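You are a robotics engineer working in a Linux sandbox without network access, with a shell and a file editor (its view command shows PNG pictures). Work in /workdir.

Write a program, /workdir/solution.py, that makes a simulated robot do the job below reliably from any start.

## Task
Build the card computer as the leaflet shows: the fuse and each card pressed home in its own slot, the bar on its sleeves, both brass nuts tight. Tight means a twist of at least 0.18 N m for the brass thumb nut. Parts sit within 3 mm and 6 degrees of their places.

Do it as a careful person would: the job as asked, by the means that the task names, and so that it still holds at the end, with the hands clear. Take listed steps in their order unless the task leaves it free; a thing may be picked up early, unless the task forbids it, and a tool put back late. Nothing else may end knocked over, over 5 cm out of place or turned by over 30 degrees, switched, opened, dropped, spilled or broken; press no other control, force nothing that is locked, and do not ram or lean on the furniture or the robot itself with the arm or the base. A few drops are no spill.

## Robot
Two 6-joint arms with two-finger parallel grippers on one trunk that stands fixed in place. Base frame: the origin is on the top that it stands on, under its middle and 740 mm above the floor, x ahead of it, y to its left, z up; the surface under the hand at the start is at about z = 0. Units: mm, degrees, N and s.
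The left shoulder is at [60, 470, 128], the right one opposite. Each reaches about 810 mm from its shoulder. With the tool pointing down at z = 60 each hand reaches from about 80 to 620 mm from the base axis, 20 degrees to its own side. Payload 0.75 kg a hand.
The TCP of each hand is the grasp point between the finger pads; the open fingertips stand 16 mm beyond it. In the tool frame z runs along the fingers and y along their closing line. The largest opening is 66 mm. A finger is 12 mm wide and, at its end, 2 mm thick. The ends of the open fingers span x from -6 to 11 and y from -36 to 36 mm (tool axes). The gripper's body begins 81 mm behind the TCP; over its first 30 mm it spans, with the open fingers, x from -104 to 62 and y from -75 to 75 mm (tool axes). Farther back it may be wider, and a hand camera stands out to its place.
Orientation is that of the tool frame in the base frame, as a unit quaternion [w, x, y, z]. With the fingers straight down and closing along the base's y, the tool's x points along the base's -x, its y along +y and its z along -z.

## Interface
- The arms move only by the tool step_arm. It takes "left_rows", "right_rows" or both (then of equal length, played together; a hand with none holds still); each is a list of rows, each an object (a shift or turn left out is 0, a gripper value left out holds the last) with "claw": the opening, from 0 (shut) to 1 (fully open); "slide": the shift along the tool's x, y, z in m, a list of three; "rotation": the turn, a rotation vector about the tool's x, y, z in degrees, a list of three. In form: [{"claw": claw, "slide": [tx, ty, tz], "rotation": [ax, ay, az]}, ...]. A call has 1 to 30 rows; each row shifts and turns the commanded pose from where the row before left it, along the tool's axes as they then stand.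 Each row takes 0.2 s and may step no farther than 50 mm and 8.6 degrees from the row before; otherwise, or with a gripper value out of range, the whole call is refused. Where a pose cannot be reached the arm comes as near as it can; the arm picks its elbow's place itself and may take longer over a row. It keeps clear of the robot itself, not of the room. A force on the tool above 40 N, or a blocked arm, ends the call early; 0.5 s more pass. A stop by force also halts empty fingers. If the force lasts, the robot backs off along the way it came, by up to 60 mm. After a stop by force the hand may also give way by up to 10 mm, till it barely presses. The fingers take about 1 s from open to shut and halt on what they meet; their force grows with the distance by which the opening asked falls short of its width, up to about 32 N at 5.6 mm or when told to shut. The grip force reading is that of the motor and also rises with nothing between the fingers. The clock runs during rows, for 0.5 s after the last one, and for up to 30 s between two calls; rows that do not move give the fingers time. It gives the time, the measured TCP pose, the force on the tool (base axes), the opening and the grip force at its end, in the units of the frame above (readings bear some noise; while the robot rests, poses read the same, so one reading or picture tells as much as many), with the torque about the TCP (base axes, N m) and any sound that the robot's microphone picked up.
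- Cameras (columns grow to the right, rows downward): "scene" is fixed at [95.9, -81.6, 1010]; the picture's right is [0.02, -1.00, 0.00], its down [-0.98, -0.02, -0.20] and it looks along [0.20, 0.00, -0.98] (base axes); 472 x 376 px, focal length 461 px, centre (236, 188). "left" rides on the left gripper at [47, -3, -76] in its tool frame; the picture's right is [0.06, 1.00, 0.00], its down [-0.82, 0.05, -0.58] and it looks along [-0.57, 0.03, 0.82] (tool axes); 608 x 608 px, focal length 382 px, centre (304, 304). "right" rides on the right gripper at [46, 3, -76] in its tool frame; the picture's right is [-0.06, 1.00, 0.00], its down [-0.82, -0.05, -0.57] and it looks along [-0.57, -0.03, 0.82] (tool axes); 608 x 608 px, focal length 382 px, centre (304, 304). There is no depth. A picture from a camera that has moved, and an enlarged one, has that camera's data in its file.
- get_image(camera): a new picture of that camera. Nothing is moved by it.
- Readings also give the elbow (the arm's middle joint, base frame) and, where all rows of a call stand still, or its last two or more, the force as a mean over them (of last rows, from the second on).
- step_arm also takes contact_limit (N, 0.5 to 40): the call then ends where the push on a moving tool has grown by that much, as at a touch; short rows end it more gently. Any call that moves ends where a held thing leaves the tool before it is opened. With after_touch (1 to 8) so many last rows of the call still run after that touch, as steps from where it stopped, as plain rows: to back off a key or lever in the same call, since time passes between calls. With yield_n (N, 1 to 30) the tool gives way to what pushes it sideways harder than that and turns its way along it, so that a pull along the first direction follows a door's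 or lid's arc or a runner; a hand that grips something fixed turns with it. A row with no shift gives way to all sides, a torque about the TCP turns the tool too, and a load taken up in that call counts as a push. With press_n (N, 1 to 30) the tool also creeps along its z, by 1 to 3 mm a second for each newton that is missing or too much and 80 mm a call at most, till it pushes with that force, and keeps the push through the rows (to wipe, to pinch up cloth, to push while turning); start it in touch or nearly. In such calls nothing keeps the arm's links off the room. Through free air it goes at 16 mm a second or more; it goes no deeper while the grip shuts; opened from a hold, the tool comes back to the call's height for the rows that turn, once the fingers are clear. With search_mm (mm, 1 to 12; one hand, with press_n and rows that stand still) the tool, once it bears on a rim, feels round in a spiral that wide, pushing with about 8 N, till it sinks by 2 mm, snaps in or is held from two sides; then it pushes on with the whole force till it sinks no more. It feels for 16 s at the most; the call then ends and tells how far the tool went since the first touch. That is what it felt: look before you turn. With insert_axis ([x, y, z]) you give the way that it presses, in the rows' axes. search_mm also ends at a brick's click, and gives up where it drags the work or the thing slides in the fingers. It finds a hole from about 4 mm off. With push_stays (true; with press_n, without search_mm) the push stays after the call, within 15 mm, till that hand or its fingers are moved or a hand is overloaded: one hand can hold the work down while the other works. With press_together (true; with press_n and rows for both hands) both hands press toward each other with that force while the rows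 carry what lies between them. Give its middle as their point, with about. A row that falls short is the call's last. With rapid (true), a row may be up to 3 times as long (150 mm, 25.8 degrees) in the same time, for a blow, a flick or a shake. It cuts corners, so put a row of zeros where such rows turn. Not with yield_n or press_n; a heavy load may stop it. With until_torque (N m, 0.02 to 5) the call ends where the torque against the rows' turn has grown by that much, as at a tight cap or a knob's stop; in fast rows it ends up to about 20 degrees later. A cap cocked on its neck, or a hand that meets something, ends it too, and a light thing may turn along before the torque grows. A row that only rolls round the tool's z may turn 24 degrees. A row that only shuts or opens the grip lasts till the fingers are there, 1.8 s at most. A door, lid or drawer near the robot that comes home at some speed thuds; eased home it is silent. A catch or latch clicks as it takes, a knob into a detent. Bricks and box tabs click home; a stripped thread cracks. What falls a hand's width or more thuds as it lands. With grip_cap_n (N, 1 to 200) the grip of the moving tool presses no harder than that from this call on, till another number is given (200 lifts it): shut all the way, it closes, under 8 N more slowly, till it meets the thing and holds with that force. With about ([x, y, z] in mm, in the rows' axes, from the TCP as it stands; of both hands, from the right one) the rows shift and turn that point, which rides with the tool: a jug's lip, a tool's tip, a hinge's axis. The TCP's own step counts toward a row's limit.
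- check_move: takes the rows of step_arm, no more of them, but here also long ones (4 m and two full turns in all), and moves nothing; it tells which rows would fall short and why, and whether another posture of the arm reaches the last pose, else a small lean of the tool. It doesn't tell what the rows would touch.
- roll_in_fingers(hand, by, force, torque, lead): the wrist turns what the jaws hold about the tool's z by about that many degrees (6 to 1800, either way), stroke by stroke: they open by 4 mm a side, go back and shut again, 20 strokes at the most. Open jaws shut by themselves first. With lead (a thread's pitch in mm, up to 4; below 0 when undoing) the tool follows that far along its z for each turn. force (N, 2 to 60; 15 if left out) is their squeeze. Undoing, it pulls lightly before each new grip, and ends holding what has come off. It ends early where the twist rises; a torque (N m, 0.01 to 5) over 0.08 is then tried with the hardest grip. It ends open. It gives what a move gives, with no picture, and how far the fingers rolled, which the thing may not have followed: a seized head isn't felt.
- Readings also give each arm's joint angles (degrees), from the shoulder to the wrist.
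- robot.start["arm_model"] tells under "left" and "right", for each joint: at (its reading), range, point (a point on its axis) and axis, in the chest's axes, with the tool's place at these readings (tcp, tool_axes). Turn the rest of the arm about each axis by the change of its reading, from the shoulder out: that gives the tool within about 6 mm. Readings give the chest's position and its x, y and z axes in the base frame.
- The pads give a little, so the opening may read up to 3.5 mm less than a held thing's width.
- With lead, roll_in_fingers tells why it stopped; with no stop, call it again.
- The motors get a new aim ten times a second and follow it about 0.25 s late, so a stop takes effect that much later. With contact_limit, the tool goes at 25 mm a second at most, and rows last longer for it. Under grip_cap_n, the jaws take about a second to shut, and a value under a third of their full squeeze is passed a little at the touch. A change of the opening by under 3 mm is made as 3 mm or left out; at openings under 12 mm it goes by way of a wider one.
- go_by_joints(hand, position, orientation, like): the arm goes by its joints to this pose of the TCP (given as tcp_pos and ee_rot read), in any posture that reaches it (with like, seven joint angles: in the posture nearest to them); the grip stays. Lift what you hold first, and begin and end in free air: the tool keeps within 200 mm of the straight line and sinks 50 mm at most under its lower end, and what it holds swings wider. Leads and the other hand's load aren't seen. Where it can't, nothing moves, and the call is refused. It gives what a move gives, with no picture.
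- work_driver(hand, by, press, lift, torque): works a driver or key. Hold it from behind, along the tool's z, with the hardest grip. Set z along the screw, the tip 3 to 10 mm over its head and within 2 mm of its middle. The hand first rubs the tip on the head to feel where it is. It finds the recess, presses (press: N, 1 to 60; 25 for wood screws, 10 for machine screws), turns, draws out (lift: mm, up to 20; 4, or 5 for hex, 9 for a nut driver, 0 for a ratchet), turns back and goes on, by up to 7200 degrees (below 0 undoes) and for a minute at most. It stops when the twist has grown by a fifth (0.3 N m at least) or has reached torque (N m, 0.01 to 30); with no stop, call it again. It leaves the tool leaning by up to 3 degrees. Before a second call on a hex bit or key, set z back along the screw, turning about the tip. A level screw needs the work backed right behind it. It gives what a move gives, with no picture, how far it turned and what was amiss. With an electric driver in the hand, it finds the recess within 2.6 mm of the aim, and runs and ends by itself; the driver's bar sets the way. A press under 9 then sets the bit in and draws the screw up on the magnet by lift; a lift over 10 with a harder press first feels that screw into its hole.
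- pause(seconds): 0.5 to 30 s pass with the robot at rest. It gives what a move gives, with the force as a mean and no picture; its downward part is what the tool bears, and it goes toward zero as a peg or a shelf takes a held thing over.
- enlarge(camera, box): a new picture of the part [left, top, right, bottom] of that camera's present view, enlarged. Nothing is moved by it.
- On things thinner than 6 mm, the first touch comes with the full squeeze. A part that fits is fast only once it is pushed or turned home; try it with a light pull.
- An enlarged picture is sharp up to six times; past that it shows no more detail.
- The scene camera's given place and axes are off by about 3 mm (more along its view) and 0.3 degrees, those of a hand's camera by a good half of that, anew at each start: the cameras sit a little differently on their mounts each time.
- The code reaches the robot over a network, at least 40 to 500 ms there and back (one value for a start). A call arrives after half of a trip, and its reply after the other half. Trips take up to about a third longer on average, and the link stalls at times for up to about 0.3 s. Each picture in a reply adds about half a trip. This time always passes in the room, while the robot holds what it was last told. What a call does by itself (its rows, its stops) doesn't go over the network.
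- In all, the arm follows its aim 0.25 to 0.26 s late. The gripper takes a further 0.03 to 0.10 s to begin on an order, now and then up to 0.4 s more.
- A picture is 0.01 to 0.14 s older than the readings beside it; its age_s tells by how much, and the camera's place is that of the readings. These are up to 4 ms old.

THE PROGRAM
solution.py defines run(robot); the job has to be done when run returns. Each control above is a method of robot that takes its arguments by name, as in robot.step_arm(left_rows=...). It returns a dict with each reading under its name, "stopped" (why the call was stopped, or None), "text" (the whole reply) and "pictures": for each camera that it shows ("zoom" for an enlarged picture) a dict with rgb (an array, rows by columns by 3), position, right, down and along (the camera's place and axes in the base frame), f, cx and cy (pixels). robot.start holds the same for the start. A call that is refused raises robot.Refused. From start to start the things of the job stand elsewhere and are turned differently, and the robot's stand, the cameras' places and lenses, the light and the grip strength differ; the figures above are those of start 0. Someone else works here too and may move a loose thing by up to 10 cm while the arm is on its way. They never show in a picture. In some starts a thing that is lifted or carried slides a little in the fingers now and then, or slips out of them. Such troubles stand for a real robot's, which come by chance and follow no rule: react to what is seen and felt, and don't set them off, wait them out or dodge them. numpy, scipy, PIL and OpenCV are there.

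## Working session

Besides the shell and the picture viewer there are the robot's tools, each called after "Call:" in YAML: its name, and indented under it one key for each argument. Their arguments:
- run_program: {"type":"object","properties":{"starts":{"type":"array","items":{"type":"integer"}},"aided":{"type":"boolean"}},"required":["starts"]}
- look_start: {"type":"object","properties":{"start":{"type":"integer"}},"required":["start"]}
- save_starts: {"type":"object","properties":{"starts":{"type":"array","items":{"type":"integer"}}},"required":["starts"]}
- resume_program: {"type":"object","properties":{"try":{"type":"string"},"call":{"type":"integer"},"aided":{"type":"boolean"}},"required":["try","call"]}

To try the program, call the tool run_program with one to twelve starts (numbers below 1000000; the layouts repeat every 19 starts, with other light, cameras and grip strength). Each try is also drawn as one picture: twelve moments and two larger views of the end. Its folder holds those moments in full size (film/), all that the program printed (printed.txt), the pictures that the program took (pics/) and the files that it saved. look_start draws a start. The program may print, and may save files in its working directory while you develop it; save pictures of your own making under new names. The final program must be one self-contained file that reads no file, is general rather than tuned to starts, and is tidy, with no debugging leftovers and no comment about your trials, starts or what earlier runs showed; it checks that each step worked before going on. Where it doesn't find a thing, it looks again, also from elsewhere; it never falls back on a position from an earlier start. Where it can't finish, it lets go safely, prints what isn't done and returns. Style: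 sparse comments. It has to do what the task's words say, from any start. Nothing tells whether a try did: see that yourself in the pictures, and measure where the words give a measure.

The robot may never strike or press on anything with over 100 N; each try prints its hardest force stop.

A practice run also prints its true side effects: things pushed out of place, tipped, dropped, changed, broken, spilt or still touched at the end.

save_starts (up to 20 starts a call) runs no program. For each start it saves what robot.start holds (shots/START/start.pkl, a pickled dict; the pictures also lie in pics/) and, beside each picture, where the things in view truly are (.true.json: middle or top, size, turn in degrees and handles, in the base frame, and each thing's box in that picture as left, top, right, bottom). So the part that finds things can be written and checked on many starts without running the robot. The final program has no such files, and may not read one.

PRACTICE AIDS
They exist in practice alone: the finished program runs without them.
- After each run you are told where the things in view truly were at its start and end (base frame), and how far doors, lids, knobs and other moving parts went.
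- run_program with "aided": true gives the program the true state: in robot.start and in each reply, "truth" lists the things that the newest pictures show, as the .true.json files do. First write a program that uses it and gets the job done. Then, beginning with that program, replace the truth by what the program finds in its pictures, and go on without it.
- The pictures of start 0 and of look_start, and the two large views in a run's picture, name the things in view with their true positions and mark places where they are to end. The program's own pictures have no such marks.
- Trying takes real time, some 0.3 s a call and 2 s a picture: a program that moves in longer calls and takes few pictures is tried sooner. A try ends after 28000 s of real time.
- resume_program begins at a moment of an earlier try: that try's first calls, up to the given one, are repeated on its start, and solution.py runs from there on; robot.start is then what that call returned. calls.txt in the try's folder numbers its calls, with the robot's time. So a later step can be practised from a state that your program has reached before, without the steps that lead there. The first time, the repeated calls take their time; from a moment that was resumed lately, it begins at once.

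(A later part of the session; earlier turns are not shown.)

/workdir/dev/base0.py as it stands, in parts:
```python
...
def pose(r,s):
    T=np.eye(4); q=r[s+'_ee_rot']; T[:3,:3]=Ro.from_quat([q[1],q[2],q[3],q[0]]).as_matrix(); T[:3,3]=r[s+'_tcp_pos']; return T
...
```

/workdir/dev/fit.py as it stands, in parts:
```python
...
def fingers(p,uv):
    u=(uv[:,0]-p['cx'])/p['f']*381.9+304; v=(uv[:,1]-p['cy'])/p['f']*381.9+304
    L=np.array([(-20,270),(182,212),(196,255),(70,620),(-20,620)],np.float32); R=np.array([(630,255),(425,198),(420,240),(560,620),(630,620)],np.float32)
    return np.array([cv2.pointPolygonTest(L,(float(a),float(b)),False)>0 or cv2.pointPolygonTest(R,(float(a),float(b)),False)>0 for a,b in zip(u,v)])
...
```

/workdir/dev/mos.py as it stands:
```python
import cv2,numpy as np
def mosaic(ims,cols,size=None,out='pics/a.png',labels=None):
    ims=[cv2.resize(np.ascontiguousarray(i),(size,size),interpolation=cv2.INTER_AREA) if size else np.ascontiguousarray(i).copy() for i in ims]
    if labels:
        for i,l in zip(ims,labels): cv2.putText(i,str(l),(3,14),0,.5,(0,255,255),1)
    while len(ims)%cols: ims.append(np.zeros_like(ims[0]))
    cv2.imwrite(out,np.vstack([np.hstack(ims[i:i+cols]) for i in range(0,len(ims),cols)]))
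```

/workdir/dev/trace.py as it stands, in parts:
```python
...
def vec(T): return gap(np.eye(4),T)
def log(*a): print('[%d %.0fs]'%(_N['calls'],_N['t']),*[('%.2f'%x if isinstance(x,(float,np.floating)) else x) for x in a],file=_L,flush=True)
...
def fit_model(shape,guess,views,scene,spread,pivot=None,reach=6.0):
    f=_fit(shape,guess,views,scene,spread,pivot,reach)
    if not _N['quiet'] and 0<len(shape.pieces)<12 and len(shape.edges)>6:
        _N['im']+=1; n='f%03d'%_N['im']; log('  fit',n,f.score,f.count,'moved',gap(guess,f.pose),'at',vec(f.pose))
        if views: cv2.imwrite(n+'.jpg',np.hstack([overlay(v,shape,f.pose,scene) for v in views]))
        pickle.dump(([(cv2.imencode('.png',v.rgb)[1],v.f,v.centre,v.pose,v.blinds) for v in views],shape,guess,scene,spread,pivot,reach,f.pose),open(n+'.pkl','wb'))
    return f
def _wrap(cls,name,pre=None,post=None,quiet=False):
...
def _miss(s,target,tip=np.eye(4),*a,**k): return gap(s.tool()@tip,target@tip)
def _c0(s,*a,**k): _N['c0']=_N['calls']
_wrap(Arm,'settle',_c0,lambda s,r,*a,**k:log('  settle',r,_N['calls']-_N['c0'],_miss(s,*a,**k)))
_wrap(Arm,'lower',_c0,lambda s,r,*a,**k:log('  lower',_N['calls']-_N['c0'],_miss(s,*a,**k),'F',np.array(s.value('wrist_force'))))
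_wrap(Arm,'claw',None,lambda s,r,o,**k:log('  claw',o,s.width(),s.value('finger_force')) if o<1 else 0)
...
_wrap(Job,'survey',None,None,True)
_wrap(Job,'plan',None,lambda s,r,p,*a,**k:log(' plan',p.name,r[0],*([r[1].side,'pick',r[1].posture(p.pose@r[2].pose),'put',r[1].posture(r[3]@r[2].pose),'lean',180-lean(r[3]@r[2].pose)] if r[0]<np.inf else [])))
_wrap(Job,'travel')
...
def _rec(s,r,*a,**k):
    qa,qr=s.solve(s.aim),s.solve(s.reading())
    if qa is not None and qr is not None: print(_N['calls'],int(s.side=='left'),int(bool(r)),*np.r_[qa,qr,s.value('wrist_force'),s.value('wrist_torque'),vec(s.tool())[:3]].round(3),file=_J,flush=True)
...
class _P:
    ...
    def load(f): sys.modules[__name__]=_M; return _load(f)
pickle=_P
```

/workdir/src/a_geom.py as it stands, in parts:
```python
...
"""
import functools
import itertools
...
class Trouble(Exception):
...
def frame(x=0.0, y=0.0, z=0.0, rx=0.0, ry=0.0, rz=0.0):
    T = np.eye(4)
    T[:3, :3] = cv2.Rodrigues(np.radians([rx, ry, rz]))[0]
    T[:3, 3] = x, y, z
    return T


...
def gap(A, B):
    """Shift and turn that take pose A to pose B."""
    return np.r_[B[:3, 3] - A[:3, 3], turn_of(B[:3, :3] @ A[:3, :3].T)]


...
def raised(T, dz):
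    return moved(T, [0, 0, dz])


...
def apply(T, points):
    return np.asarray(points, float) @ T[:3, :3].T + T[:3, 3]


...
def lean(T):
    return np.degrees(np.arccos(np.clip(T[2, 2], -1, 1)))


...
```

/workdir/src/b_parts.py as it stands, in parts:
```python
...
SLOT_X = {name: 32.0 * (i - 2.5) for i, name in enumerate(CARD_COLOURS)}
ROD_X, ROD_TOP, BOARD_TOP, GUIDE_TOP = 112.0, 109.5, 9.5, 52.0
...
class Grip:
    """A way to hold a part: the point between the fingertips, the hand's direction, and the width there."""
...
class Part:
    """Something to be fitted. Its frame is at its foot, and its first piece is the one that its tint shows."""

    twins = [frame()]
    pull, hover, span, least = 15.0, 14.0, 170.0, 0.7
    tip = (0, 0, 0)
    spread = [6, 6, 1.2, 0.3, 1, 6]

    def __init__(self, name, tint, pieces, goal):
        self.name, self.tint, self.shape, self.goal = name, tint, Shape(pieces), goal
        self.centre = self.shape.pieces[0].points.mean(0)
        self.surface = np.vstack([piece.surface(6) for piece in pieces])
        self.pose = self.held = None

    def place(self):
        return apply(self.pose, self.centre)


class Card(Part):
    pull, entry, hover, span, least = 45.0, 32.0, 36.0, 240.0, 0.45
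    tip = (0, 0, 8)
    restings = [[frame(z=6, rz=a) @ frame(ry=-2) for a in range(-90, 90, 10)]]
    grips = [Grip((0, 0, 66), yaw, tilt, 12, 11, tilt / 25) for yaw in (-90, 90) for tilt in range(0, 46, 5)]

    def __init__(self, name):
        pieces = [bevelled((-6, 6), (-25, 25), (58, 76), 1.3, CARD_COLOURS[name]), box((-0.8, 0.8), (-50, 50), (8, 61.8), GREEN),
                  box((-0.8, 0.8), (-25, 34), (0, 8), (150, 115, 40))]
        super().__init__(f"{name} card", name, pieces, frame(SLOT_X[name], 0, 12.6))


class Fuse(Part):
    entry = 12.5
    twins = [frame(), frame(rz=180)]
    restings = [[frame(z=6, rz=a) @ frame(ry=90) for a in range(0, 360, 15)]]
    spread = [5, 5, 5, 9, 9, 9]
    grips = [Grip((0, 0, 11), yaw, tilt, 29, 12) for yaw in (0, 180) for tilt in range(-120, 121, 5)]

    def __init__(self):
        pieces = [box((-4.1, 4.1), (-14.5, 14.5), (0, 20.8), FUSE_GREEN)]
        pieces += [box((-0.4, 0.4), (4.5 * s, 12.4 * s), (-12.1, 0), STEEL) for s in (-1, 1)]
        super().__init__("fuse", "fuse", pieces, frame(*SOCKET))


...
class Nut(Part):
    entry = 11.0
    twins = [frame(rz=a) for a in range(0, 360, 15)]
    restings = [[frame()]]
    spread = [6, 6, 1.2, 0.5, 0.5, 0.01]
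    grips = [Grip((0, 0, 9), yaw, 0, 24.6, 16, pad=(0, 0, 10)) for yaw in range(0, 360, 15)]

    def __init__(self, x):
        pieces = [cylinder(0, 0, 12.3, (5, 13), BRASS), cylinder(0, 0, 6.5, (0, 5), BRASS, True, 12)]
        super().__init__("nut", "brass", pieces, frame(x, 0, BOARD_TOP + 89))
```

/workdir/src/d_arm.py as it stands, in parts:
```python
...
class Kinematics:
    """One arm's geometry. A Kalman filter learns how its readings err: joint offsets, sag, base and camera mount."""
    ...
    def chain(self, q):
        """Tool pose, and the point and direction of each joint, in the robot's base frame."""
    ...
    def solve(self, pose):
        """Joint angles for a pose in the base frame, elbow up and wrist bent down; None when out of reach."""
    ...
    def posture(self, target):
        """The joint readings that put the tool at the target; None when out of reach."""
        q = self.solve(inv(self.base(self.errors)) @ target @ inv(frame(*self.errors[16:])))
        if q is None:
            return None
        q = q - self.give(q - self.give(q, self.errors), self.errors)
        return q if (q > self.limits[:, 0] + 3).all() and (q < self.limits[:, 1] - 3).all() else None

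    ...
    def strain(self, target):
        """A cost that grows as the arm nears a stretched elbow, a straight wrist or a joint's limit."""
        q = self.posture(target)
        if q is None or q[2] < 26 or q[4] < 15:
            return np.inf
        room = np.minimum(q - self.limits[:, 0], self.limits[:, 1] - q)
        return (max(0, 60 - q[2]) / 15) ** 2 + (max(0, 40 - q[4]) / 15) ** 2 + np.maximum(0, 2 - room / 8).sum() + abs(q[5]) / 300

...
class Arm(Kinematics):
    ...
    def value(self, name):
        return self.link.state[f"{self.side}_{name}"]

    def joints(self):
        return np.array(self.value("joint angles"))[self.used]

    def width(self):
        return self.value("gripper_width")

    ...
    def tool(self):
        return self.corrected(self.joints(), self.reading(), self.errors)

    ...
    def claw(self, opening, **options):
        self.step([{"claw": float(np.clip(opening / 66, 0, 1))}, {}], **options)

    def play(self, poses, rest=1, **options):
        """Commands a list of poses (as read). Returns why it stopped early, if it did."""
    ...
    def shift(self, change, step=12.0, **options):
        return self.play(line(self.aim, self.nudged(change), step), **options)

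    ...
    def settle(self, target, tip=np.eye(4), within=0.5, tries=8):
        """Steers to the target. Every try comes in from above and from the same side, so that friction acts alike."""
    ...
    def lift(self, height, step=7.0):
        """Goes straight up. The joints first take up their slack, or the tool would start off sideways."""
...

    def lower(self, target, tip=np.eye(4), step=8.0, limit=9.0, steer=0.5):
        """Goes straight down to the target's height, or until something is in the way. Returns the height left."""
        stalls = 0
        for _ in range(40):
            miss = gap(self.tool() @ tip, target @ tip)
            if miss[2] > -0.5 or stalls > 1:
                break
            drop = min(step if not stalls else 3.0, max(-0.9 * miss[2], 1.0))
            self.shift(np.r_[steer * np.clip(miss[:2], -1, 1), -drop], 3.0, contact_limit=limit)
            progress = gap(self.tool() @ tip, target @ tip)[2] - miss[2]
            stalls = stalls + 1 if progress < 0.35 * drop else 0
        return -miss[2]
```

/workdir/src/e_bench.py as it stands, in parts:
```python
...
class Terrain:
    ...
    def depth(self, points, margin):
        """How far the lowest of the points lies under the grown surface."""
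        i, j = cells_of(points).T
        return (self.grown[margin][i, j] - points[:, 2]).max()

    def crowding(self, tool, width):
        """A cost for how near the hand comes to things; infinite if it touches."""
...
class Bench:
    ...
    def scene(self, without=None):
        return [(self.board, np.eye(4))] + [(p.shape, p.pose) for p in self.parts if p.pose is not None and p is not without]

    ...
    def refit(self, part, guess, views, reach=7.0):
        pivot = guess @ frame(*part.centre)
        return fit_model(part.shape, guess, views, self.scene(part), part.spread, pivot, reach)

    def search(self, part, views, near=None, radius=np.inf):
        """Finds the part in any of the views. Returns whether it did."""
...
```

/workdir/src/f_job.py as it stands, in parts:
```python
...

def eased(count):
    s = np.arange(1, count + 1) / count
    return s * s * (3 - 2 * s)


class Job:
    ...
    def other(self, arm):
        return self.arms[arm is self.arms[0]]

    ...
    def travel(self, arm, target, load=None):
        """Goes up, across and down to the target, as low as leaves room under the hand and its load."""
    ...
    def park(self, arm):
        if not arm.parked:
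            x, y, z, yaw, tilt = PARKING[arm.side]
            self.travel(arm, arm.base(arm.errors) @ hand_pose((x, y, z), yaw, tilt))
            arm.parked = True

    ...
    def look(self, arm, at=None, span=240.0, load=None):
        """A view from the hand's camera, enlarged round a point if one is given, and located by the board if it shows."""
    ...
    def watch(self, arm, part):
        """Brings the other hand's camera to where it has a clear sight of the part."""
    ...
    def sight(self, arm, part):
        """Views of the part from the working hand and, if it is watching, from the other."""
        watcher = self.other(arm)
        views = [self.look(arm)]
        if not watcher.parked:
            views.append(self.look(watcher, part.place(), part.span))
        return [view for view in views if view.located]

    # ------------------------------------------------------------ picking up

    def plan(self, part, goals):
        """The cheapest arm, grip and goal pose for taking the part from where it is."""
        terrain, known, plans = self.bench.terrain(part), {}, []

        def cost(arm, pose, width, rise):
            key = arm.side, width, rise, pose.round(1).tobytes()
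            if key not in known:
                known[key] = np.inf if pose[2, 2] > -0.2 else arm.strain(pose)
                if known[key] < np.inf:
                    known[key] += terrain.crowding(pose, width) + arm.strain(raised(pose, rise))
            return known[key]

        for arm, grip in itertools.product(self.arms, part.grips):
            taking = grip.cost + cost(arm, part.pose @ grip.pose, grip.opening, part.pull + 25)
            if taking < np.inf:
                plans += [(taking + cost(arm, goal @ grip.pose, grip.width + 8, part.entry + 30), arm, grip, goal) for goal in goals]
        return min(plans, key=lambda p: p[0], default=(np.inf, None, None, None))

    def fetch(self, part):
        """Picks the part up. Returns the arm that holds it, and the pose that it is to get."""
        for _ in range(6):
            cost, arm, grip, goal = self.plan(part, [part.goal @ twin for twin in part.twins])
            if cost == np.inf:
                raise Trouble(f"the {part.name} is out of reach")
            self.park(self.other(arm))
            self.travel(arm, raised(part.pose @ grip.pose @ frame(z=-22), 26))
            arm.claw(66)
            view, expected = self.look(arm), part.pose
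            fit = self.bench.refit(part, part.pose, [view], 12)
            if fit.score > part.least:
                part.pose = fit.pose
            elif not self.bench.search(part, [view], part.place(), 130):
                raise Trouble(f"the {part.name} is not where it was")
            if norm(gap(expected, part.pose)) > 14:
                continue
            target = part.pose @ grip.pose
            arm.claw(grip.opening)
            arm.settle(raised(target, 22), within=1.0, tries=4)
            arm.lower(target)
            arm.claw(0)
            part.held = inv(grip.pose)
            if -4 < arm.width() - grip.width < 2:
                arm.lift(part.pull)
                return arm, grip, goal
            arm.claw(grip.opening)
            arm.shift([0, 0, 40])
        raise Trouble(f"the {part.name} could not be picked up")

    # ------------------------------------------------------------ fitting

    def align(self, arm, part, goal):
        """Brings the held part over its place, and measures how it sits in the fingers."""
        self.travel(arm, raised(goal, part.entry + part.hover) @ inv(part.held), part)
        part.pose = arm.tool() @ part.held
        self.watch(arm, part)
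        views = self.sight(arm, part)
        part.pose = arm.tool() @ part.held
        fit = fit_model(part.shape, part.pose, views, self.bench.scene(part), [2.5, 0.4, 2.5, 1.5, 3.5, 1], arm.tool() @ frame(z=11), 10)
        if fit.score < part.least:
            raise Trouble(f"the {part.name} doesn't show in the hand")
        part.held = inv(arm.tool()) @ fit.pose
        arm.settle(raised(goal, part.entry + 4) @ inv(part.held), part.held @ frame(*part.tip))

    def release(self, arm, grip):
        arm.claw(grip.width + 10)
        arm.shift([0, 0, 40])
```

```bash
cd /workdir; ls runs shots pics | head -120; cat runs/016_start1/log.txt | cut -c1-200 | sed 's/  */ /g' | tail -70
```

```text
pics:
a.png
b.png
mosaic0.png
mosaic1.png

runs:
002_start1
003_start1
004_start1
006_start1
007_start15
007_start4
007_start7
008_start1
009_start1
010_start2
010_start6
011_start2
012_start0
012_start1
012_start10
012_start11
012_start13
012_start15
012_start16
012_start18
012_start3
012_start5
012_start6
012_start7
013_start1
014_start1
015_start1
016_start1

shots:
0
1
10
11
12
13
14
15
16
17
18
19
2
20
21
22
23
24
25
26
27
28
29
3
30
31
32
33
34
35
36
37
4
5
6
7
8
9
[28 58s] search video card True [-121.9 166.6 5.9 0.1 -1.8 -2.5]
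[28 58s] search sound card True [-24.8 163. 5.9 0.1 -2.7 -1.7]
[28 58s] search serial card True [-88.9 165.5 6.2 0.1 -2.5 -1.7]
[28 58s] search processor card True [-56.8 164.2 6.4 0.1 -2.8 -2.4]
[28 58s] search memory card True [-153.3 168. 6.4 0.1 -2. -3.3]
[28 58s] search program card True [ 6.7 162.6 5.3 0.1 -2.3 -2.8]
[28 58s] search fuse True [155. -4.9 3.3 -73.8 66.3 75.3]
[28 58s] search sleeve True [ 92. 266. 5.4 0.1 -0.3 -0. ]
[28 58s] search sleeve True [ 80.3 212.6 6.2 0. -0. 0. ]
[28 58s] search bar True [ -7.9 -119.7 14. 0.1 0. 0.9]
[28 58s] search nut True [ -53.6 -218.3 -1.1 0. -0. -0. ]
[28 58s] search nut True [ 129.9 -207.7 -1.3 -0. 0. 0. ]
[28 58s] FETCH video card
[28 58s] plan video card 2.30 right pick [78.2 32.7 70.2 -2.4 78.5 -8. ] put [ 52.6 14.9 97.2 -0.5 69.5 -36.5] lean 0.00
[32 77s] locate right False [-0. 0. 0. 0. -0. -0.]
[32 77s] fit f001 0.80 89 moved [-1.6 -0.4 0.2 0. 1.3 -0.8] at [-123.5 166.2 6.1 0. -0.6 -3.3]
[37 89s] settle True 4 [-0.2 0.5 0. -0.1 -0.2 0.1]
[40 93s] lower 3 [-0.5 0.2 -0.2 -0.2 -0.2 -0. ] F [0.3 1.8 2.1]
[41 95s] claw 0 10.90 32.90
[50 107s] lift 9 [-0.4 0.2 43.8 -1. 0.2 0.1]
[50 107s] ALIGN video card
[53 118s] watch True [-114.4 228.3 193.4]
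[55 118s] fit f002 0.90 236 moved [ 0.5 0.3 0.2 0.2 -0.5 0.2] at [16.4 0.5 75.5 -0.4 -0.2 0.4]
[59 128s] settle True 4 [-0.2 -0.2 1.3 0.1 -0.2 -0. ]
[63 135s] STOP stopped in row 4 (right hand): the force on the tool changed by as much as was asked; the commanded pose now lies on the row's lin
[64 136s] STOP stopped in row 4 (right hand): the force on the tool changed by as much as was asked; the commanded pose now lies on the row's lin
[65 138s] STOP stopped in row 3 (right hand): the force on the tool changed by as much as was asked; the commanded pose now lies on the row's lin
[65 138s] lower 6 [-0.6 -0.2 -8. -0.1 -0.1 0. ] F [-0.3 -1.1 -2.7]
[65 138s] SNAP vid
[65 138s] F [-0.3 -1.1 -2.7] [ 1.6 -1.5 0. ] [16.6 0.3 20.6 0.1 0.1 -0. ] [0. 0. 0.]
[66 140s] F [0.7 0.6 5.1] [-1.5 0.5 0.1] [16.6 0.3 20.6 0.1 0.1 -0. ] [-0.1 -0.3 -2. ]
[67 141s] F [0.2 0.8 6.2] [-2.1 1.2 0.1] [16.6 0.5 20.6 0.3 0.1 -0. ] [ 0.1 -0.1 -4. ]
[68 142s] F [-1.6 -2.6 11.9] [-3.1 2.7 0. ] [16.7 0.4 20.5 0.3 0.1 -0. ] [ 0.2 0.1 -6. ]
[69 144s] F [-2.2 -2.9 14.9] [-2.8 3.7 0.4] [17.1 0.4 20.4 0.5 -0. -0. ] [-0.3 -0.6 -8. ]
[70 146s] F [-0.3 0. 11.8] [-3.4 3.4 0.5] [17.3 0.1 19.3 0.7 -0.3 -0. ] [ -0.8 -1.3 -10. ]
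[71 147s] F [-1.1 -1.5 15. ] [-3.7 2.8 0.6] [17.2 0.3 18.3 0.7 -0.3 -0. ] [ -0.9 -1.3 -12. ]
[72 149s] F [ 0. -0.9 17.9] [-3.8 3. 0.4] [17.5 0.1 17.5 0.9 -0.4 -0. ] [ -1.2 -1.7 -14. ]
[73 150s] F [-1. -2.6 20. ] [-4.4 2.8 0.2] [17.6 0.2 17.4 0.9 -0.5 -0. ] [ -1.2 -1.9 -16. ]
[74 152s] F [-1.3 -2.3 14.8] [-3.6 3.3 -0.1] [17.6 0.7 14.9 1.2 -0.6 0. ] [ -1.4 -2.5 -18. ]
[75 153s] F [-2. -0.2 20.6] [-4.8 3. 0.7] [17.7 0.8 13.8 1.3 -0.7 0. ] [ -1.8 -3.1 -20. ]
[76 155s] F [ 0.5 -0.9 21.3] [-4.3 3.5 0.4] [18.1 1.5 13.7 1.6 -1. 0.1] [ -2.3 -3.1 -22. ]
[77 156s] F [-2.7 -4.9 24.2] [-4.5 4. 0.6] [18.1 1.8 13.7 1.7 -1. 0.1] [ -2.2 -3.4 -24. ]
[78 158s] F [-2.5 -2.4 27.5] [-4.1 3.7 0.3] [18.3 2.1 13.6 2.1 -1.2 0.1] [ -2.9 -4.6 -26. ]
[79 160s] F [-1.7 -2.4 29.9] [-4.4 3.8 0.3] [18.6 2.3 13.5 2.2 -1.4 0.1] [ -3.5 -5.2 -28. ]
[80 161s] F [-1.2 -1.4 31.6] [-3.6 3.7 0.6] [18.8 2.6 13.5 2.5 -1.6 0.1] [ -3.9 -5.8 -29.8]
[81 162s] F [-1.3 -1.5 33.6] [-3.7 3.7 0.3] [19.1 2.9 13.5 2.7 -1.9 0.1] [ -4.2 -6.1 -31.1]
[82 163s] F [-1.1 -1.9 34.9] [-3.7 4.1 0.9] [19. 3. 13.6 2.8 -1.8 0.1] [ -4.6 -6.5 -32. ]
[83 164s] F [-0.2 -0.3 33.7] [-3.5 3.8 0.5] [19.1 3.1 13.6 2.9 -1.9 0.1] [ -4.8 -6.9 -32.5]
[84 166s] F [-0.2 -2.1 36.1] [-3.4 3.8 0.3] [19.3 3.2 13.7 3. -2. 0.1] [ -4.9 -7. -33.3]
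[84 166s] pressed [19.3 3.2 13.7 3. -2. 0.1]
[86 166s] fit f003 0.84 152 moved [-2.8 -3.1 0.2 -3. 2.3 0.1] at [16.5 0.1 13.8 0. 0.3 0.2]
[91 172s] fit f004 0.85 165 moved [-0.1 -0.2 0.1 -0.1 -0.5 -0.4] at [16.4 -0.1 13.9 -0.1 -0.2 -0.2]
[91 172s] FETCH sound card
[91 172s] plan sound card 2.66 right pick [ 67.4 34.2 67.7 -1.2 74.2 -19.9] put [ 47.6 16.1 95.5 3.2 66.4 -43. ] lean 5.00
[96 185s] locate right False [ 0. -0. -0. -0. 0. -0.]
[96 185s] fit f005 0.80 84 moved [ 0. 0.9 -1.3 0. -0.2 -0.1] at [-24.8 163.9 4.6 0.1 -2.8 -1.8]
[101 197s] settle False 4 [ 1.3 0.8 4. 0.5 -0.2 0.3]
[106 204s] lower 5 [-1. -0.2 0.8 -0. 0.2 0.3] F [0.9 0. 2.4]
[107 205s] claw 0 10.90 32.30
[116 217s] lift 9 [-0.3 0.2 44.5 -1.1 0.4 -0. ]
[116 217s] ALIGN sound card
[119 228s] watch True [-55.9 184.7 247.1]
[121 228s] fit f006 0.80 259 moved [-0.9 -2.1 4.5 -0.5 0.8 0.1] at [47.2 -1.3 87.1 -0.1 0.5 0. ]
[124 236s] settle True 3 [ 0.1 -0. 0.1 0.2 -0.1 0.1]
[126 239s] STOP stopped in row 4 (right hand): the force on the tool changed by as much as was asked; the commanded pose now lies on the row's lin
[127 241s] lower 3 [ -1.3 0.2 -28.6 -0.1 0.3 0.3] F [ 0.5 -0.4 5.8]
[127 241s] SNAP sou
```

View /workdir/start0/pics/000_scene.png

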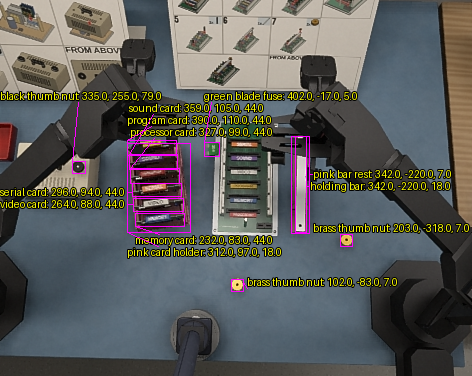

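```bash
cd /workdir && cat dev/lib.py && cat > dev/k1.py <<'E'
from lib import *
import pickle,sys
st=pickle.load(open('/workdir/shots/1/start.pkl','rb'))
K={0:Kinematics(st,'right'),1:Kinematics(st,'left')}
D=np.loadtxt('/workdir/runs/016_start1/joints.txt')
for side in (0,1):
    d=D[(D[:,1]==side)]
    k=K[side]; TA=[];E=[]
    for r in d:
        qa,qr,F,M=r[3:9],r[9:15],r[15:18],r[18:21]
        T,p,a=k.chain(qr)
        tau=np.array([a[j]@(np.cross((T[:3,3]-p[j])/1000,F)+M) for j in range(6)])
        TA.append(tau);E.append(qa-qr)
    TA=np.array(TA);E=np.array(E)
    n=(d[:,0]<64)|(side==1)
    for nm,sel in (('free',n),('press',(d[:,0]>65)&(d[:,0]<85))):
        if sel.sum()<4: continue
        for j in range(6):
            A=np.c_[E[sel,j],np.ones(sel.sum())]; c=np.linalg.lstsq(A,TA[sel,j],rcond=None)[0]
            print(side,nm,j,'kp Nm/deg %.3f off %.3f'%tuple(c),'res %.3f'%np.std(A@c-TA[sel,j]),'range E %.2f %.2f'%(E[sel,j].min(),E[sel,j].max()))
    if side==0:
        np.set_printoptions(precision=2,suppress=True,linewidth=200)
        for r,t,e in zip(d,TA,E):
            if 54<r[0]<88 or r[0]>120: print(int(r[0]),int(r[2]),t,e)
E
cd dev && python3 k1.py
```

```text
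import glob,pickle,sys,time
for f in sorted(glob.glob('/workdir/src/*.py')): exec(compile(open(f).read(),f,'exec'))
from mos import mosaic
np.set_printoptions(precision=2,suppress=True,linewidth=170)
def cam_of(p):
    T=np.eye(4); T[:3,:3]=Rotation.from_matrix(np.array([p['right'],p['down'],p['along']]).T).as_matrix(); T[:3,3]=p['position']; return T
def tool_of(r,s):
    T=np.eye(4); q=r[s+'_ee_rot']; T[:3,:3]=Rotation.from_quat([q[1],q[2],q[3],q[0]]).as_matrix(); T[:3,3]=r[s+'_tcp_pos']; return T
def vec(T): return gap(np.eye(4),T)
def logview(p,W=np.eye(4)):
    C=cam_of(p); s=p['cam']
    return View(p,W@C,[(finger_blind(p['r'][s+'_gripper_width']),inv(C)@tool_of(p['r'],s))])
def overlay(view,items,scene=(),gamma=.8,blind=False):
    im=np.ascontiguousarray((255*(view.rgb[:,:,::-1]/255)**gamma).astype(np.uint8))
    if blind:
        g=np.mgrid[0:608:6,0:608:6].reshape(2,-1).T.astype(float); ok=view.shows(view.pose[:3,3]+view.rays(g)*300,-1)
        for u,v in g[~ok].astype(int): im[v,u]=(0,0,255)
    for k,(sh,T) in enumerate(items):
        e,_,P,ac,st=expected_edges(view,sh,T,[i for j,i in enumerate(items) if j!=k]+list(scene))
        if not len(e): continue
        fo,s=edge_candidates(view,P,ac,st,1.2); px,d=view.project(P); good=((abs(fo)<np.maximum(.45*view.f/d,1.3)[:,None])&(s>.15)).any(1)
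        for q,a,g in zip(px,ac,good):
            t=a[::-1]*[1,-1]*1.2; cv2.line(im,tuple(np.round((q-t)*16).astype(int)),tuple(np.round((q+t)*16).astype(int)),(0,255,255) if g else (255,0,255),1,cv2.LINE_AA,4)
    return im
class Fake:
    def __init__(s,start): s.start=start
def offline(start,board):
    d=pickle.load(open(f'/workdir/shots/{start}/start.pkl','rb')); link=Link(Fake(d)); arms={s:Arm(link,s) for s in('left','right')}
    for s,a in arms.items(): a.world=frame(-board[0],-board[1],0); a.find_fingers(d['pictures'][s])
    return link,arms
def load7(i,run='012'):
    out=pickle.load(open(f'/workdir/runs/{run}_start{i}/out.pkl','rb'))
    for s,p,st,aim in out[1:]: p['rgb']=cv2.imdecode(p['rgb'],1)
    return out[0],out[1:]
def views12(i,R={}):
    if not R: R.update(pickle.load(open('/workdir/dev/views12.pkl','rb')))
    return [View(dict(rgb=rgb,f=f,cx=c[0]+.5,cy=c[1]+.5),T,[(finger_blind(66),B)]) for rgb,f,c,T,B,r in R[i]]
import types
_M=types.ModuleType('<run_path>'); _M.__dict__.update(globals()); sys.modules['<run_path>']=_M
def loadfit(path):
    V,shape,guess,scene,spread,pivot,reach,pose=pickle.load(open('/workdir/runs/'+path+'.pkl','rb'))
    return [View(dict(rgb=cv2.imdecode(r,1),f=f,cx=c[0]+.5,cy=c[1]+.5),T,B) for r,f,c,T,B in V],shape,guess,scene,spread,pivot,reach,pose
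0 free 0 kp Nm/deg -0.041 off 0.019 res 0.264 range E -0.49 0.84
0 free 1 kp Nm/deg -0.707 off -0.183 res 0.680 range E -2.13 0.83
0 free 2 kp Nm/deg -1.996 off -0.299 res 0.644 range E -0.99 0.54
0 free 3 kp Nm/deg -0.150 off 0.050 res 0.115 range E -0.53 0.62
0 free 4 kp Nm/deg -0.007 off -0.093 res 0.536 range E -0.42 0.75
0 free 5 kp Nm/deg 0.008 off -0.004 res 0.024 range E -0.81 0.68
0 press 0 kp Nm/deg -0.604 off -0.057 res 0.241 range E -0.11 -0.00
0 press 1 kp Nm/deg -4.227 off 0.226 res 0.662 range E 0.49 3.38
0 press 2 kp Nm/deg -8.795 off 4.966 res 0.746 range E 0.67 1.57
0 press 3 kp Nm/deg -0.858 off 0.063 res 0.095 range E -0.01 0.18
0 press 4 kp Nm/deg -1.487 off -0.335 res 0.307 range E -1.11 -0.49
0 press 5 kp Nm/deg -0.113 off -0.005 res 0.022 range E 0.13 0.41
56 0 [ 0.37 -0.62 -0.87  0.15 -0.18 -0.  ] [-0.4   0.09  0.07  0.42 -0.06 -0.41]
57 0 [ 0.07 -0.55 -0.51 -0.    0.03  0.01] [-0.31  0.49  0.12  0.33  0.   -0.24]
58 0 [ 0.12 -0.4  -0.52  0.   -0.06  0.  ] [-0.33  0.51  0.12  0.24  0.08 -0.08]
59 0 [ 0.08 -0.56 -0.82 -0.01 -0.19  0.  ] [-0.23  0.15  0.31  0.22 -0.03  0.  ]
60 0 [-0.27 -0.83 -0.63 -0.17  0.09 -0.01] [-0.22  0.26  0.3   0.24 -0.02 -0.  ]
61 0 [ 0.23 -0.85 -0.64  0.02  0.11 -0.05] [-0.19  0.24  0.34  0.24 -0.04  0.02]
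62 0 [ 0.22 -0.8  -0.93  0.05 -0.15 -0.04] [-0.19  0.22  0.45  0.23 -0.25  0.03]
63 1 [ 0.12  0.71  0.69  0.01 -0.07  0.02] [-0.17  0.42  0.19  0.28  0.15 -0.14]
64 1 [0.2  0.34 0.65 0.05 0.1  0.01] [-0.16  0.44  0.26  0.28  0.06 -0.13]
65 1 [-0.18  0.91  0.84 -0.1  -0.03  0.  ] [-0.09  0.39  0.4   0.15 -0.13  0.14]
66 0 [-0.07 -1.96 -1.52 -0.09  0.01 -0.01] [-0.11  0.49  0.67  0.15 -0.49  0.13]
67 0 [ 0.14 -2.31 -1.69  0.03  0.13 -0.01] [-0.07  0.75  0.7   0.05 -0.65  0.2 ]
68 0 [-0.13 -4.35 -1.92 -0.04  1.1  -0.  ] [-0.04  0.92  0.84  0.05 -0.96  0.23]
69 0 [ 0.02 -5.51 -2.53  0.09  1.27 -0.04] [-0.02  1.07  1.01  0.08 -1.06  0.23]
70 0 [ 0.15 -4.32 -2.71  0.08  0.57 -0.05] [-0.01  1.3   0.87  0.13 -0.8   0.23]
71 0 [ 0.04 -5.58 -3.08 -0.04  0.91 -0.06] [-0.03  1.36  0.99  0.13 -0.98  0.2 ]
72 0 [-0.18 -6.77 -4.22 -0.12  0.7  -0.04] [-0.    1.56  0.95  0.16 -0.92  0.22]
73 0 [-0.31 -7.53 -4.16 -0.21  1.13 -0.02] [-0.03  1.74  1.07  0.18 -1.11  0.19]
74 0 [-0.17 -5.44 -2.77 -0.03  1.05  0.01] [-0.04  1.75  0.98  0.09 -0.78  0.29]
75 0 [ 0.66 -7.77 -4.67  0.19  0.89 -0.07] [-0.06  1.78  1.12  0.11 -0.84  0.26]
76 0 [-0.35 -8.1  -5.21 -0.18  0.66 -0.04] [-0.07  2.13  0.98  0.17 -0.6   0.31]
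77 0 [-0.29 -9.04 -4.36 -0.14  1.72 -0.06] [-0.06  2.34  1.09  0.07 -0.79  0.36]
78 0 [  0.24 -10.51  -6.01   0.13   1.22  -0.03] [-0.05  2.49  1.28 -0.01 -0.77  0.4 ]
79 0 [ -0.02 -11.48  -6.82   0.     1.12  -0.03] [-0.04  2.64  1.46  0.03 -0.88  0.39]
80 0 [  0.1  -12.28  -7.74   0.06   0.79  -0.06] [-0.07  2.89  1.45  0.08 -0.77  0.34]
81 0 [  0.07 -13.08  -8.28   0.07   0.78  -0.03] [-0.09  3.14  1.38  0.13 -0.6   0.3 ]
82 0 [ -0.03 -13.57  -8.56   0.01   0.84  -0.09] [-0.03  3.14  1.57  0.   -0.79  0.41]
83 0 [  0.04 -13.18  -8.85   0.06   0.42  -0.05] [-0.05  3.26  1.52  0.04 -0.62  0.38]
84 0 [ -0.43 -14.11  -9.1   -0.13   0.67  -0.03] [-0.06  3.38  1.51  0.05 -0.62  0.36]
87 0 [ 0.25  4.65  3.08  0.2  -0.52  0.04] [-0.03  0.11 -0.61 -0.07  1.31  0.28]
122 0 [ 0.43 -0.43 -0.64  0.17 -0.09 -0.01] [-0.29  1.42 -0.13  0.31  0.46 -0.13]
123 0 [-0.04 -0.41 -0.46 -0.    0.01  0.02] [-0.2   1.17  0.26  0.09  0.03  0.24]
124 0 [-0.33 -0.42 -0.18 -0.18  0.17  0.  ] [-0.27  1.01  0.38  0.35 -0.13 -0.08]
125 0 [-0.29 -3.32 -2.    0.04  0.21 -0.  ] [-0.17  1.18  0.37  0.36 -0.06  0.  ]
126 1 [-0.16  0.68  1.42 -0.05  0.55  0.01] [-0.13  1.36  0.09  0.37  0.27 -0.12]
127 0 [-0.24 -2.38 -1.63  0.06  0.04 -0.02] [-0.07  1.5   0.48  0.38 -0.27 -0.08]
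1 free 0 kp Nm/deg 0.025 off -0.019 res 0.191 range E -1.28 0.31
1 free 1 kp Nm/deg 0.112 off 0.116 res 0.596 range E -1.93 0.77
1 free 2 kp Nm/deg -2.006 off -1.448 res 1.187 range E -1.48 0.21
1 free 3 kp Nm/deg -0.094 off 0.048 res 0.124 range E 0.04 1.37
1 free 4 kp Nm/deg -0.281 off -0.331 res 0.920 range E -0.27 1.04
1 free 5 kp Nm/deg 0.003 off 0.015 res 0.016 range E -0.83 0.45
```

```bash
cd /workdir && python3 - <<'E'
import re
p='src/b_parts.py'; s=open(p).read()
s=s.replace("frame(SLOT_X[name], 0, 12.6)","frame(SLOT_X[name], 0, 13.8)")
s=s.replace('''    pull, hover, span, least = 15.0, 14.0, 170.0, 0.7
''','''    pull, hover, span, least = 15.0, 14.0, 170.0, 0.7
    feel, catch, snug = 9.0, 2.5, False
''')
s=s.replace('''    tip = (0, 0, 8)
''','''    feel, catch, snug = 14.0, 9.0, True
    tip = (0, 0, 8)
''')
s=s.replace('''    entry = 12.5
    twins = [frame(), frame(rz=180)]
    restings = [[frame(z=6, rz=a) @ frame(ry=90) for a in range(0, 360, 15)]]
    spread = [5, 5, 5, 9, 9, 9]
    grips = [Grip((0, 0, 11), yaw, tilt, 29, 12) for yaw in (0, 180) for tilt in range(-120, 121, 5)]
''','''    entry = 12.5
    feel, catch, snug = 9.0, 10.5, True
    tip = (0, 0, -12)
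    twins = [frame(), frame(rz=180)]
    restings = [[frame(z=z, rz=a) @ frame(ry=90) for a in range(0, 360, 15)] for z in (4.4, 4.4 + BOARD_TOP)]
    spread = [5, 5, 5, 9, 9, 9]
    grips = [Grip((side * (3.2 - 6.6 * np.cos(np.radians(abs(slant) - 45))), 0, 11), yaw, side * (90 - slant) * (1 if yaw == 0 else -1), 29, 12)
             for side in (-1, 1) for yaw in (0, 180) for slant in range(-30, 56, 5)]
''')
open(p,'w').write(s)

p='src/d_arm.py'; s=open(p).read()
i=s.index("    def lower(self")
s=s[:i]+'''    def force(self):
        return self.world[:3, :3] @ self.value("wrist_force")

    def lower(self, target, tip=np.eye(4), limit=8.0, firm=0.0):
        """Goes straight down, giving way sideways, till it has reached the target's height and pushes as firmly as
        asked, or till the push reaches the limit. Then it eases off. Returns the height left."""
        start, aim, idle = self.tool(), self.aim, self.force()
        limit, loaded = min(limit, 36 - idle[2]), 0
        for _ in range(90):
            miss, push = gap(self.tool() @ tip, target @ tip), self.force() - idle
            loaded = loaded + 1 if push[2] > limit else 0
            if loaded > 1 or (miss[2] > -1.0 and push[2] > firm if firm else miss[2] > -0.5):
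                break
            side = np.clip(0.25 * push[:2], -1.5, 1.5) if push[2] > 6 else 0.5 * np.clip(miss[:2], -1, 1)
            drop = min(np.clip(0.5 * (limit + 2 - push[2]), 0.3, 6 if push[2] < 5 else 2.5), max(-0.9 * miss[2], 2.5 if firm else 1))
            if self.shift(np.r_[side, -drop], 3.0):
                break
        if push[2] > 6:
            self.play([raised(aim, self.tool()[2, 3] - start[2, 3])])
        return -miss[2]
'''
open(p,'w').write(s)

p='src/f_job.py'; s=open(p).read()
i=s.index("    # ------------------------------------------------------------ picking up")
s=s[:i]+'''    # ------------------------------------------------------------ picking up

    def plan(self, part, starts, goals):
        """The cheapest way to take the part from one of the starts to one of the goals."""
        terrain, known, plans = self.bench.terrain(part), {}, []

        def cost(arm, pose, width, rise):
            key = arm.side, width, rise, pose.round(1).tobytes()
            if key not in known:
                known[key] = np.inf if pose[2, 2] > -0.4 else arm.strain(pose)
                if known[key] < np.inf:
                    known[key] += terrain.crowding(pose, width) + arm.strain(raised(pose, rise))
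            return known[key]

        for arm, grip in itertools.product(self.arms, part.grips):
            if len(starts) > 1 and all(cost(arm, goal @ grip.pose, grip.width + 8, part.entry + 30) == np.inf for goal in goals):
                continue
            for start in starts:
                taking = grip.cost + cost(arm, start @ grip.pose, grip.opening, part.pull + 25)
                if taking < np.inf:
                    plans += [Plan(taking + cost(arm, goal @ grip.pose, grip.width + 8, part.entry + 30), arm, grip, start, goal)
                              for goal in goals]
        return sorted((plan for plan in plans if plan.cost < np.inf), key=lambda plan: plan.cost)

    def choose(self, part):
        """A plan that takes the part to its place or else, as a first step, to a free spot from where one does."""
        goals = [part.goal @ twin for twin in part.twins]
        direct = self.plan(part, [part.pose], goals)
        if direct and (direct[0].cost < part.worth or part.moves > 1):
            return direct[0]
        terrain, restings = self.bench.terrain(part), part.restings[0][::2]
        base = self.arms[0].base(self.arms[0].errors)
        spots = [apply(base, (x, y, 0)) * [1, 1, 0] for x in range(110, 400, 40) for y in range(-380, 260, 40)]
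        starts = [frame(*spot) @ resting for spot in spots if terrain.depth(spot[None], 20) <= 0 for resting in restings]
        onward = self.plan(part, starts, goals) if part.loose else []
        for later in onward[:400:4]:
            first = self.plan(part, [part.pose], [later.start @ twin for twin in part.twins])
            if first and not (direct and later.cost > direct[0].cost - 2):
                return first[0]._replace(final=False)
        if not direct:
            raise Trouble(f"the {part.name} is out of reach")
        return direct[0]

    def fetch(self, part):
        """Picks the part up. Returns the plan that goes with the grip."""
        for _ in range(6):
            plan = self.choose(part)
            arm, grip = plan.arm, plan.grip
            self.park(self.other(arm))
            self.travel(arm, raised(part.pose @ grip.pose @ frame(z=-22), 26))
            arm.claw(66)
            view, expected = self.look(arm), part.pose
            fit = self.bench.refit(part, part.pose, [view], 12)
            if fit.score > part.least:
                part.pose = fit.pose
            elif not self.bench.search(part, [view], part.place(), 130):
                raise Trouble(f"the {part.name} is not where it was")
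            if norm(gap(expected, part.pose)) > 14:
                continue
            target = part.pose @ grip.pose
            arm.claw(grip.opening)
            arm.settle(raised(target, 22), within=1.0, tries=4)
            if arm.lower(target) < 3:
                arm.claw(0)
                part.held = inv(grip.pose)
                if -4 < arm.width() - grip.width < 2:
                    arm.lift(part.pull)
                    return plan
            arm.claw(grip.opening)
            arm.lift(35)
        raise Trouble(f"the {part.name} could not be picked up")

    # ------------------------------------------------------------ fitting

    def align(self, arm, part, goal):
        """Brings the held part over its place, and measures how it sits in the fingers."""
        self.travel(arm, raised(goal, part.entry + part.hover) @ inv(part.held), part)
        part.pose = arm.tool() @ part.held
        if self.other(arm).parked:
            self.watch(arm, part)
        views = self.sight(arm, part)
        part.pose = arm.tool() @ part.held
        fit = fit_model(part.shape, part.pose, views, self.bench.scene(part), [2.5, 0.4, 2.5, 1.5, 3.5, 1], arm.tool() @ frame(z=11), 10)
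        if fit.score < part.least:
            raise Trouble(f"the {part.name} doesn't show in the hand")
        part.held = inv(arm.tool()) @ fit.pose
        arm.settle(raised(goal, part.entry + 4) @ inv(part.held), part.held @ frame(*part.tip))

    def insert(self, arm, part, goal):
        """Leads the held part in as far as a light push takes it."""
        for _ in range(5):
            self.align(arm, part, goal)
            left = arm.lower(goal @ inv(part.held), part.held @ frame(*part.tip), part.feel)
            if left < part.catch:
                return
            arm.lift(part.entry + 8 - left)
        raise Trouble(f"the {part.name} doesn't go in")

    def release(self, arm, part, grip):
        part.pose, part.held = arm.tool() @ part.held, None
        arm.claw(grip.width + 10)
        arm.lift(30)

    def set_down(self, arm, part, plan):
        target = plan.goal @ inv(part.held)
        self.travel(arm, raised(target, 20), part)
        arm.settle(raised(target, 10), within=1.5, tries=2)
        arm.lower(raised(target, -3), limit=4)
        self.release(arm, part, plan.grip)
        part.moves += 1

    def measure(self, arm, part):
        fit = self.bench.refit(part, part.pose, self.sight(arm, part), 6)
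        if fit.score > part.least:
            part.pose = fit.pose
        return fit.score > part.least

    def install(self, part):
        plan = self.fetch(part)
        while not plan.final:
            self.set_down(plan.arm, part, plan)
            plan = self.fetch(part)
        arm = plan.arm
        self.insert(arm, part, plan.goal)
        if part.snug:
            arm.lower(plan.goal @ inv(part.held), part.held @ frame(*part.tip), 34, 24)
        self.release(arm, part, plan.grip)
        part.pose = plan.goal
        self.measure(arm, part)
'''
s=s.replace('''def eased(count)''','''Plan = collections.namedtuple("Plan", "cost arm grip start goal final", defaults=[True])


def eased(count)''')
open(p,'w').write(s)
p='src/a_geom.py'; s=open(p).read(); s=s.replace("import functools","import collections\nimport functools"); open(p,'w').write(s)
p='src/b_parts.py'; s=open(p).read()
s=s.replace("    feel, catch, snug = 9.0, 2.5, False\n","    feel, catch, snug = 9.0, 2.5, False\n    loose, worth, moves = False, np.inf, 0\n")
s=s.replace("    feel, catch, snug = 9.0, 10.5, True\n","    feel, catch, snug = 9.0, 10.5, True\n    loose, worth = True, 8.0\n")
s=s.replace("    entry = 11.0\n","    entry = 11.0\n    loose, worth = True, 12.0\n")
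open(p,'w').write(s)
p='dev/trace.py'; s=open(p).read()
i=s.index("_wrap(Job,'plan'"); j=s.index("\n",i)
s=s[:i]+"_wrap(Job,'choose',None,lambda s,r,p,*a,**k:log(' plan',p.name,r.cost,r.arm.side,r.final,'pick',r.arm.posture(p.pose@r.grip.pose),'lean %.0f'%(180-lean(p.pose@r.grip.pose)),'put',r.arm.posture(r.goal@r.grip.pose),'lean %.0f'%(180-lean(r.goal@r.grip.pose)),'' if r.final else vec(r.goal)))"+s[j:]
s=s.replace("def _c0(s,*a,**k): _N['c0']=_N['calls']","def _c0(s,*a,**k): _N['c0']=_N['calls']; _N['F']=[]")
s=s.replace("'F',np.array(s.value('wrist_force'))))","'left %.1f'%r,'F',' '.join('%.0f/%.0f'%f for f in _N['F'][-30:])))")
s=s.replace("    qa,qr=s.solve(s.aim)","    _N.setdefault('F',[]).append((s.tool()[2,3],s.value('wrist_force')[2]))\n    qa,qr=s.solve(s.aim)")
open(p,'w').write(s)
E
cat > dev/t10.py <<'E'
from lib import *
import time
job,n=pickle.load(open('/workdir/runs/016_start1/job_vid.pkl','rb'))
old=job.bench.parts; job.bench.parts=Bench().parts
for p,o in zip(job.bench.parts,old): p.pose=o.pose
job.bench.parts[0].pose=job.bench.parts[0].goal
for p in job.bench.parts[1:]:
    t=time.time()
    try:
      r=job.choose(p)
      print(p.name,'%.1f'%r.cost,r.arm.side,r.final,r.arm.posture(p.pose@r.grip.pose).round(),'%.0f'%(180-lean(p.pose@r.grip.pose)),r.arm.posture(r.goal@r.grip.pose).round(),'%.0f'%(180-lean(r.goal@r.grip.pose)),vec(r.goal),'%.1fs'%(time.time()-t))
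      if not r.final:
        p.pose=r.goal; p.moves+=1; r=job.choose(p)
        print(p.name,'%.1f'%r.cost,r.arm.side,r.final,r.arm.posture(p.pose@r.grip.pose).round(),'%.0f'%(180-lean(p.pose@r.grip.pose)),r.arm.posture(r.goal@r.grip.pose).round(),'%.0f'%(180-lean(r.goal@r.grip.pose)),vec(r.goal),'%.1fs'%(time.time()-t))
    except Trouble as e: print(e,time.time()-t)
    p.pose=p.goal
print(job.arms[0].limits)
E
cd dev; python3 t10.py
```

```text
sound card 2.7 right True [ 67.  34.  68.  -1.  74. -20.] 6 [ 48.  16.  95.   3.  67. -43.] 5 [48.   0.  13.8  0.   0.   0. ] 0.1s
serial card 6.0 right True [ 71.  17. 101.  11.  34. -25.] 30 [ 35.  12. 106.  33.  50. -74.] 30 [80.   0.  13.8  0.   0.   0. ] 0.1s
processor card 3.9 right True [ 67.  18.  99.  13.  36. -30.] 30 [ 55.  -7. 131.  30.  36. -56.] 30 [-80.    0.   13.8   0.    0.    0. ] 0.1s
memory card 0.2 right True [82. 32. 72. -3. 78. -3.] 2 [ 60.   9. 106.  -1.  67. -29.] 0 [-48.    0.   13.8   0.    0.    0. ] 0.1s
program card 0.8 right True [ 63.  34.  69.   2.  69. -24.] 10 [ 53.   7. 109.   7.  58. -40.] 10 [-16.    0.   13.8   0.    0.    0. ] 0.1s
the fuse is out of reach 14.806607484817505
sleeve 4.7 right True [ 58.  45.  58.  17.  41. -26.] 40 [  27.   22.   97.   46.   62. -100.] 40 [112.    0.    9.5   0.    0.   30. ] 0.6s
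sleeve 2.5 right True [ 52.  37.  72.  35.  45. -57.] 40 [ 88.  -6. 136. -57.  43. 100.] 40 [-112.     0.     9.5    0.     0.   -60. ] 0.7s
bar 0.6 right True [ 42.   4. 126.  -0.  51.  42.] 0 [54. 12. 98. -1. 72. 55.] 0 [ 0.   0.  90.5  0.   0.   0. ] 0.1s
nut 0.0 right True [ 30. -11. 147.  -0.  46.   1.] 0 [43. 25. 76. -1. 81. -1.] 0 [112.    0.   98.5   0.    0.   15. ] 0.2s
nut 3.7 right True [  18.   17.  110.   -1.   55. -161.] 0 [ 69.   1. 110.  -1.  70.  -5.] 0 [-112.     0.    98.5   -0.    -0.  -105. ] 0.1s
[[-175.  175.]
 [-104.   70.]
 [   2.  178.]
 [-175.  175.]
 [-105.  126.]
 [-175.  175.]]
```

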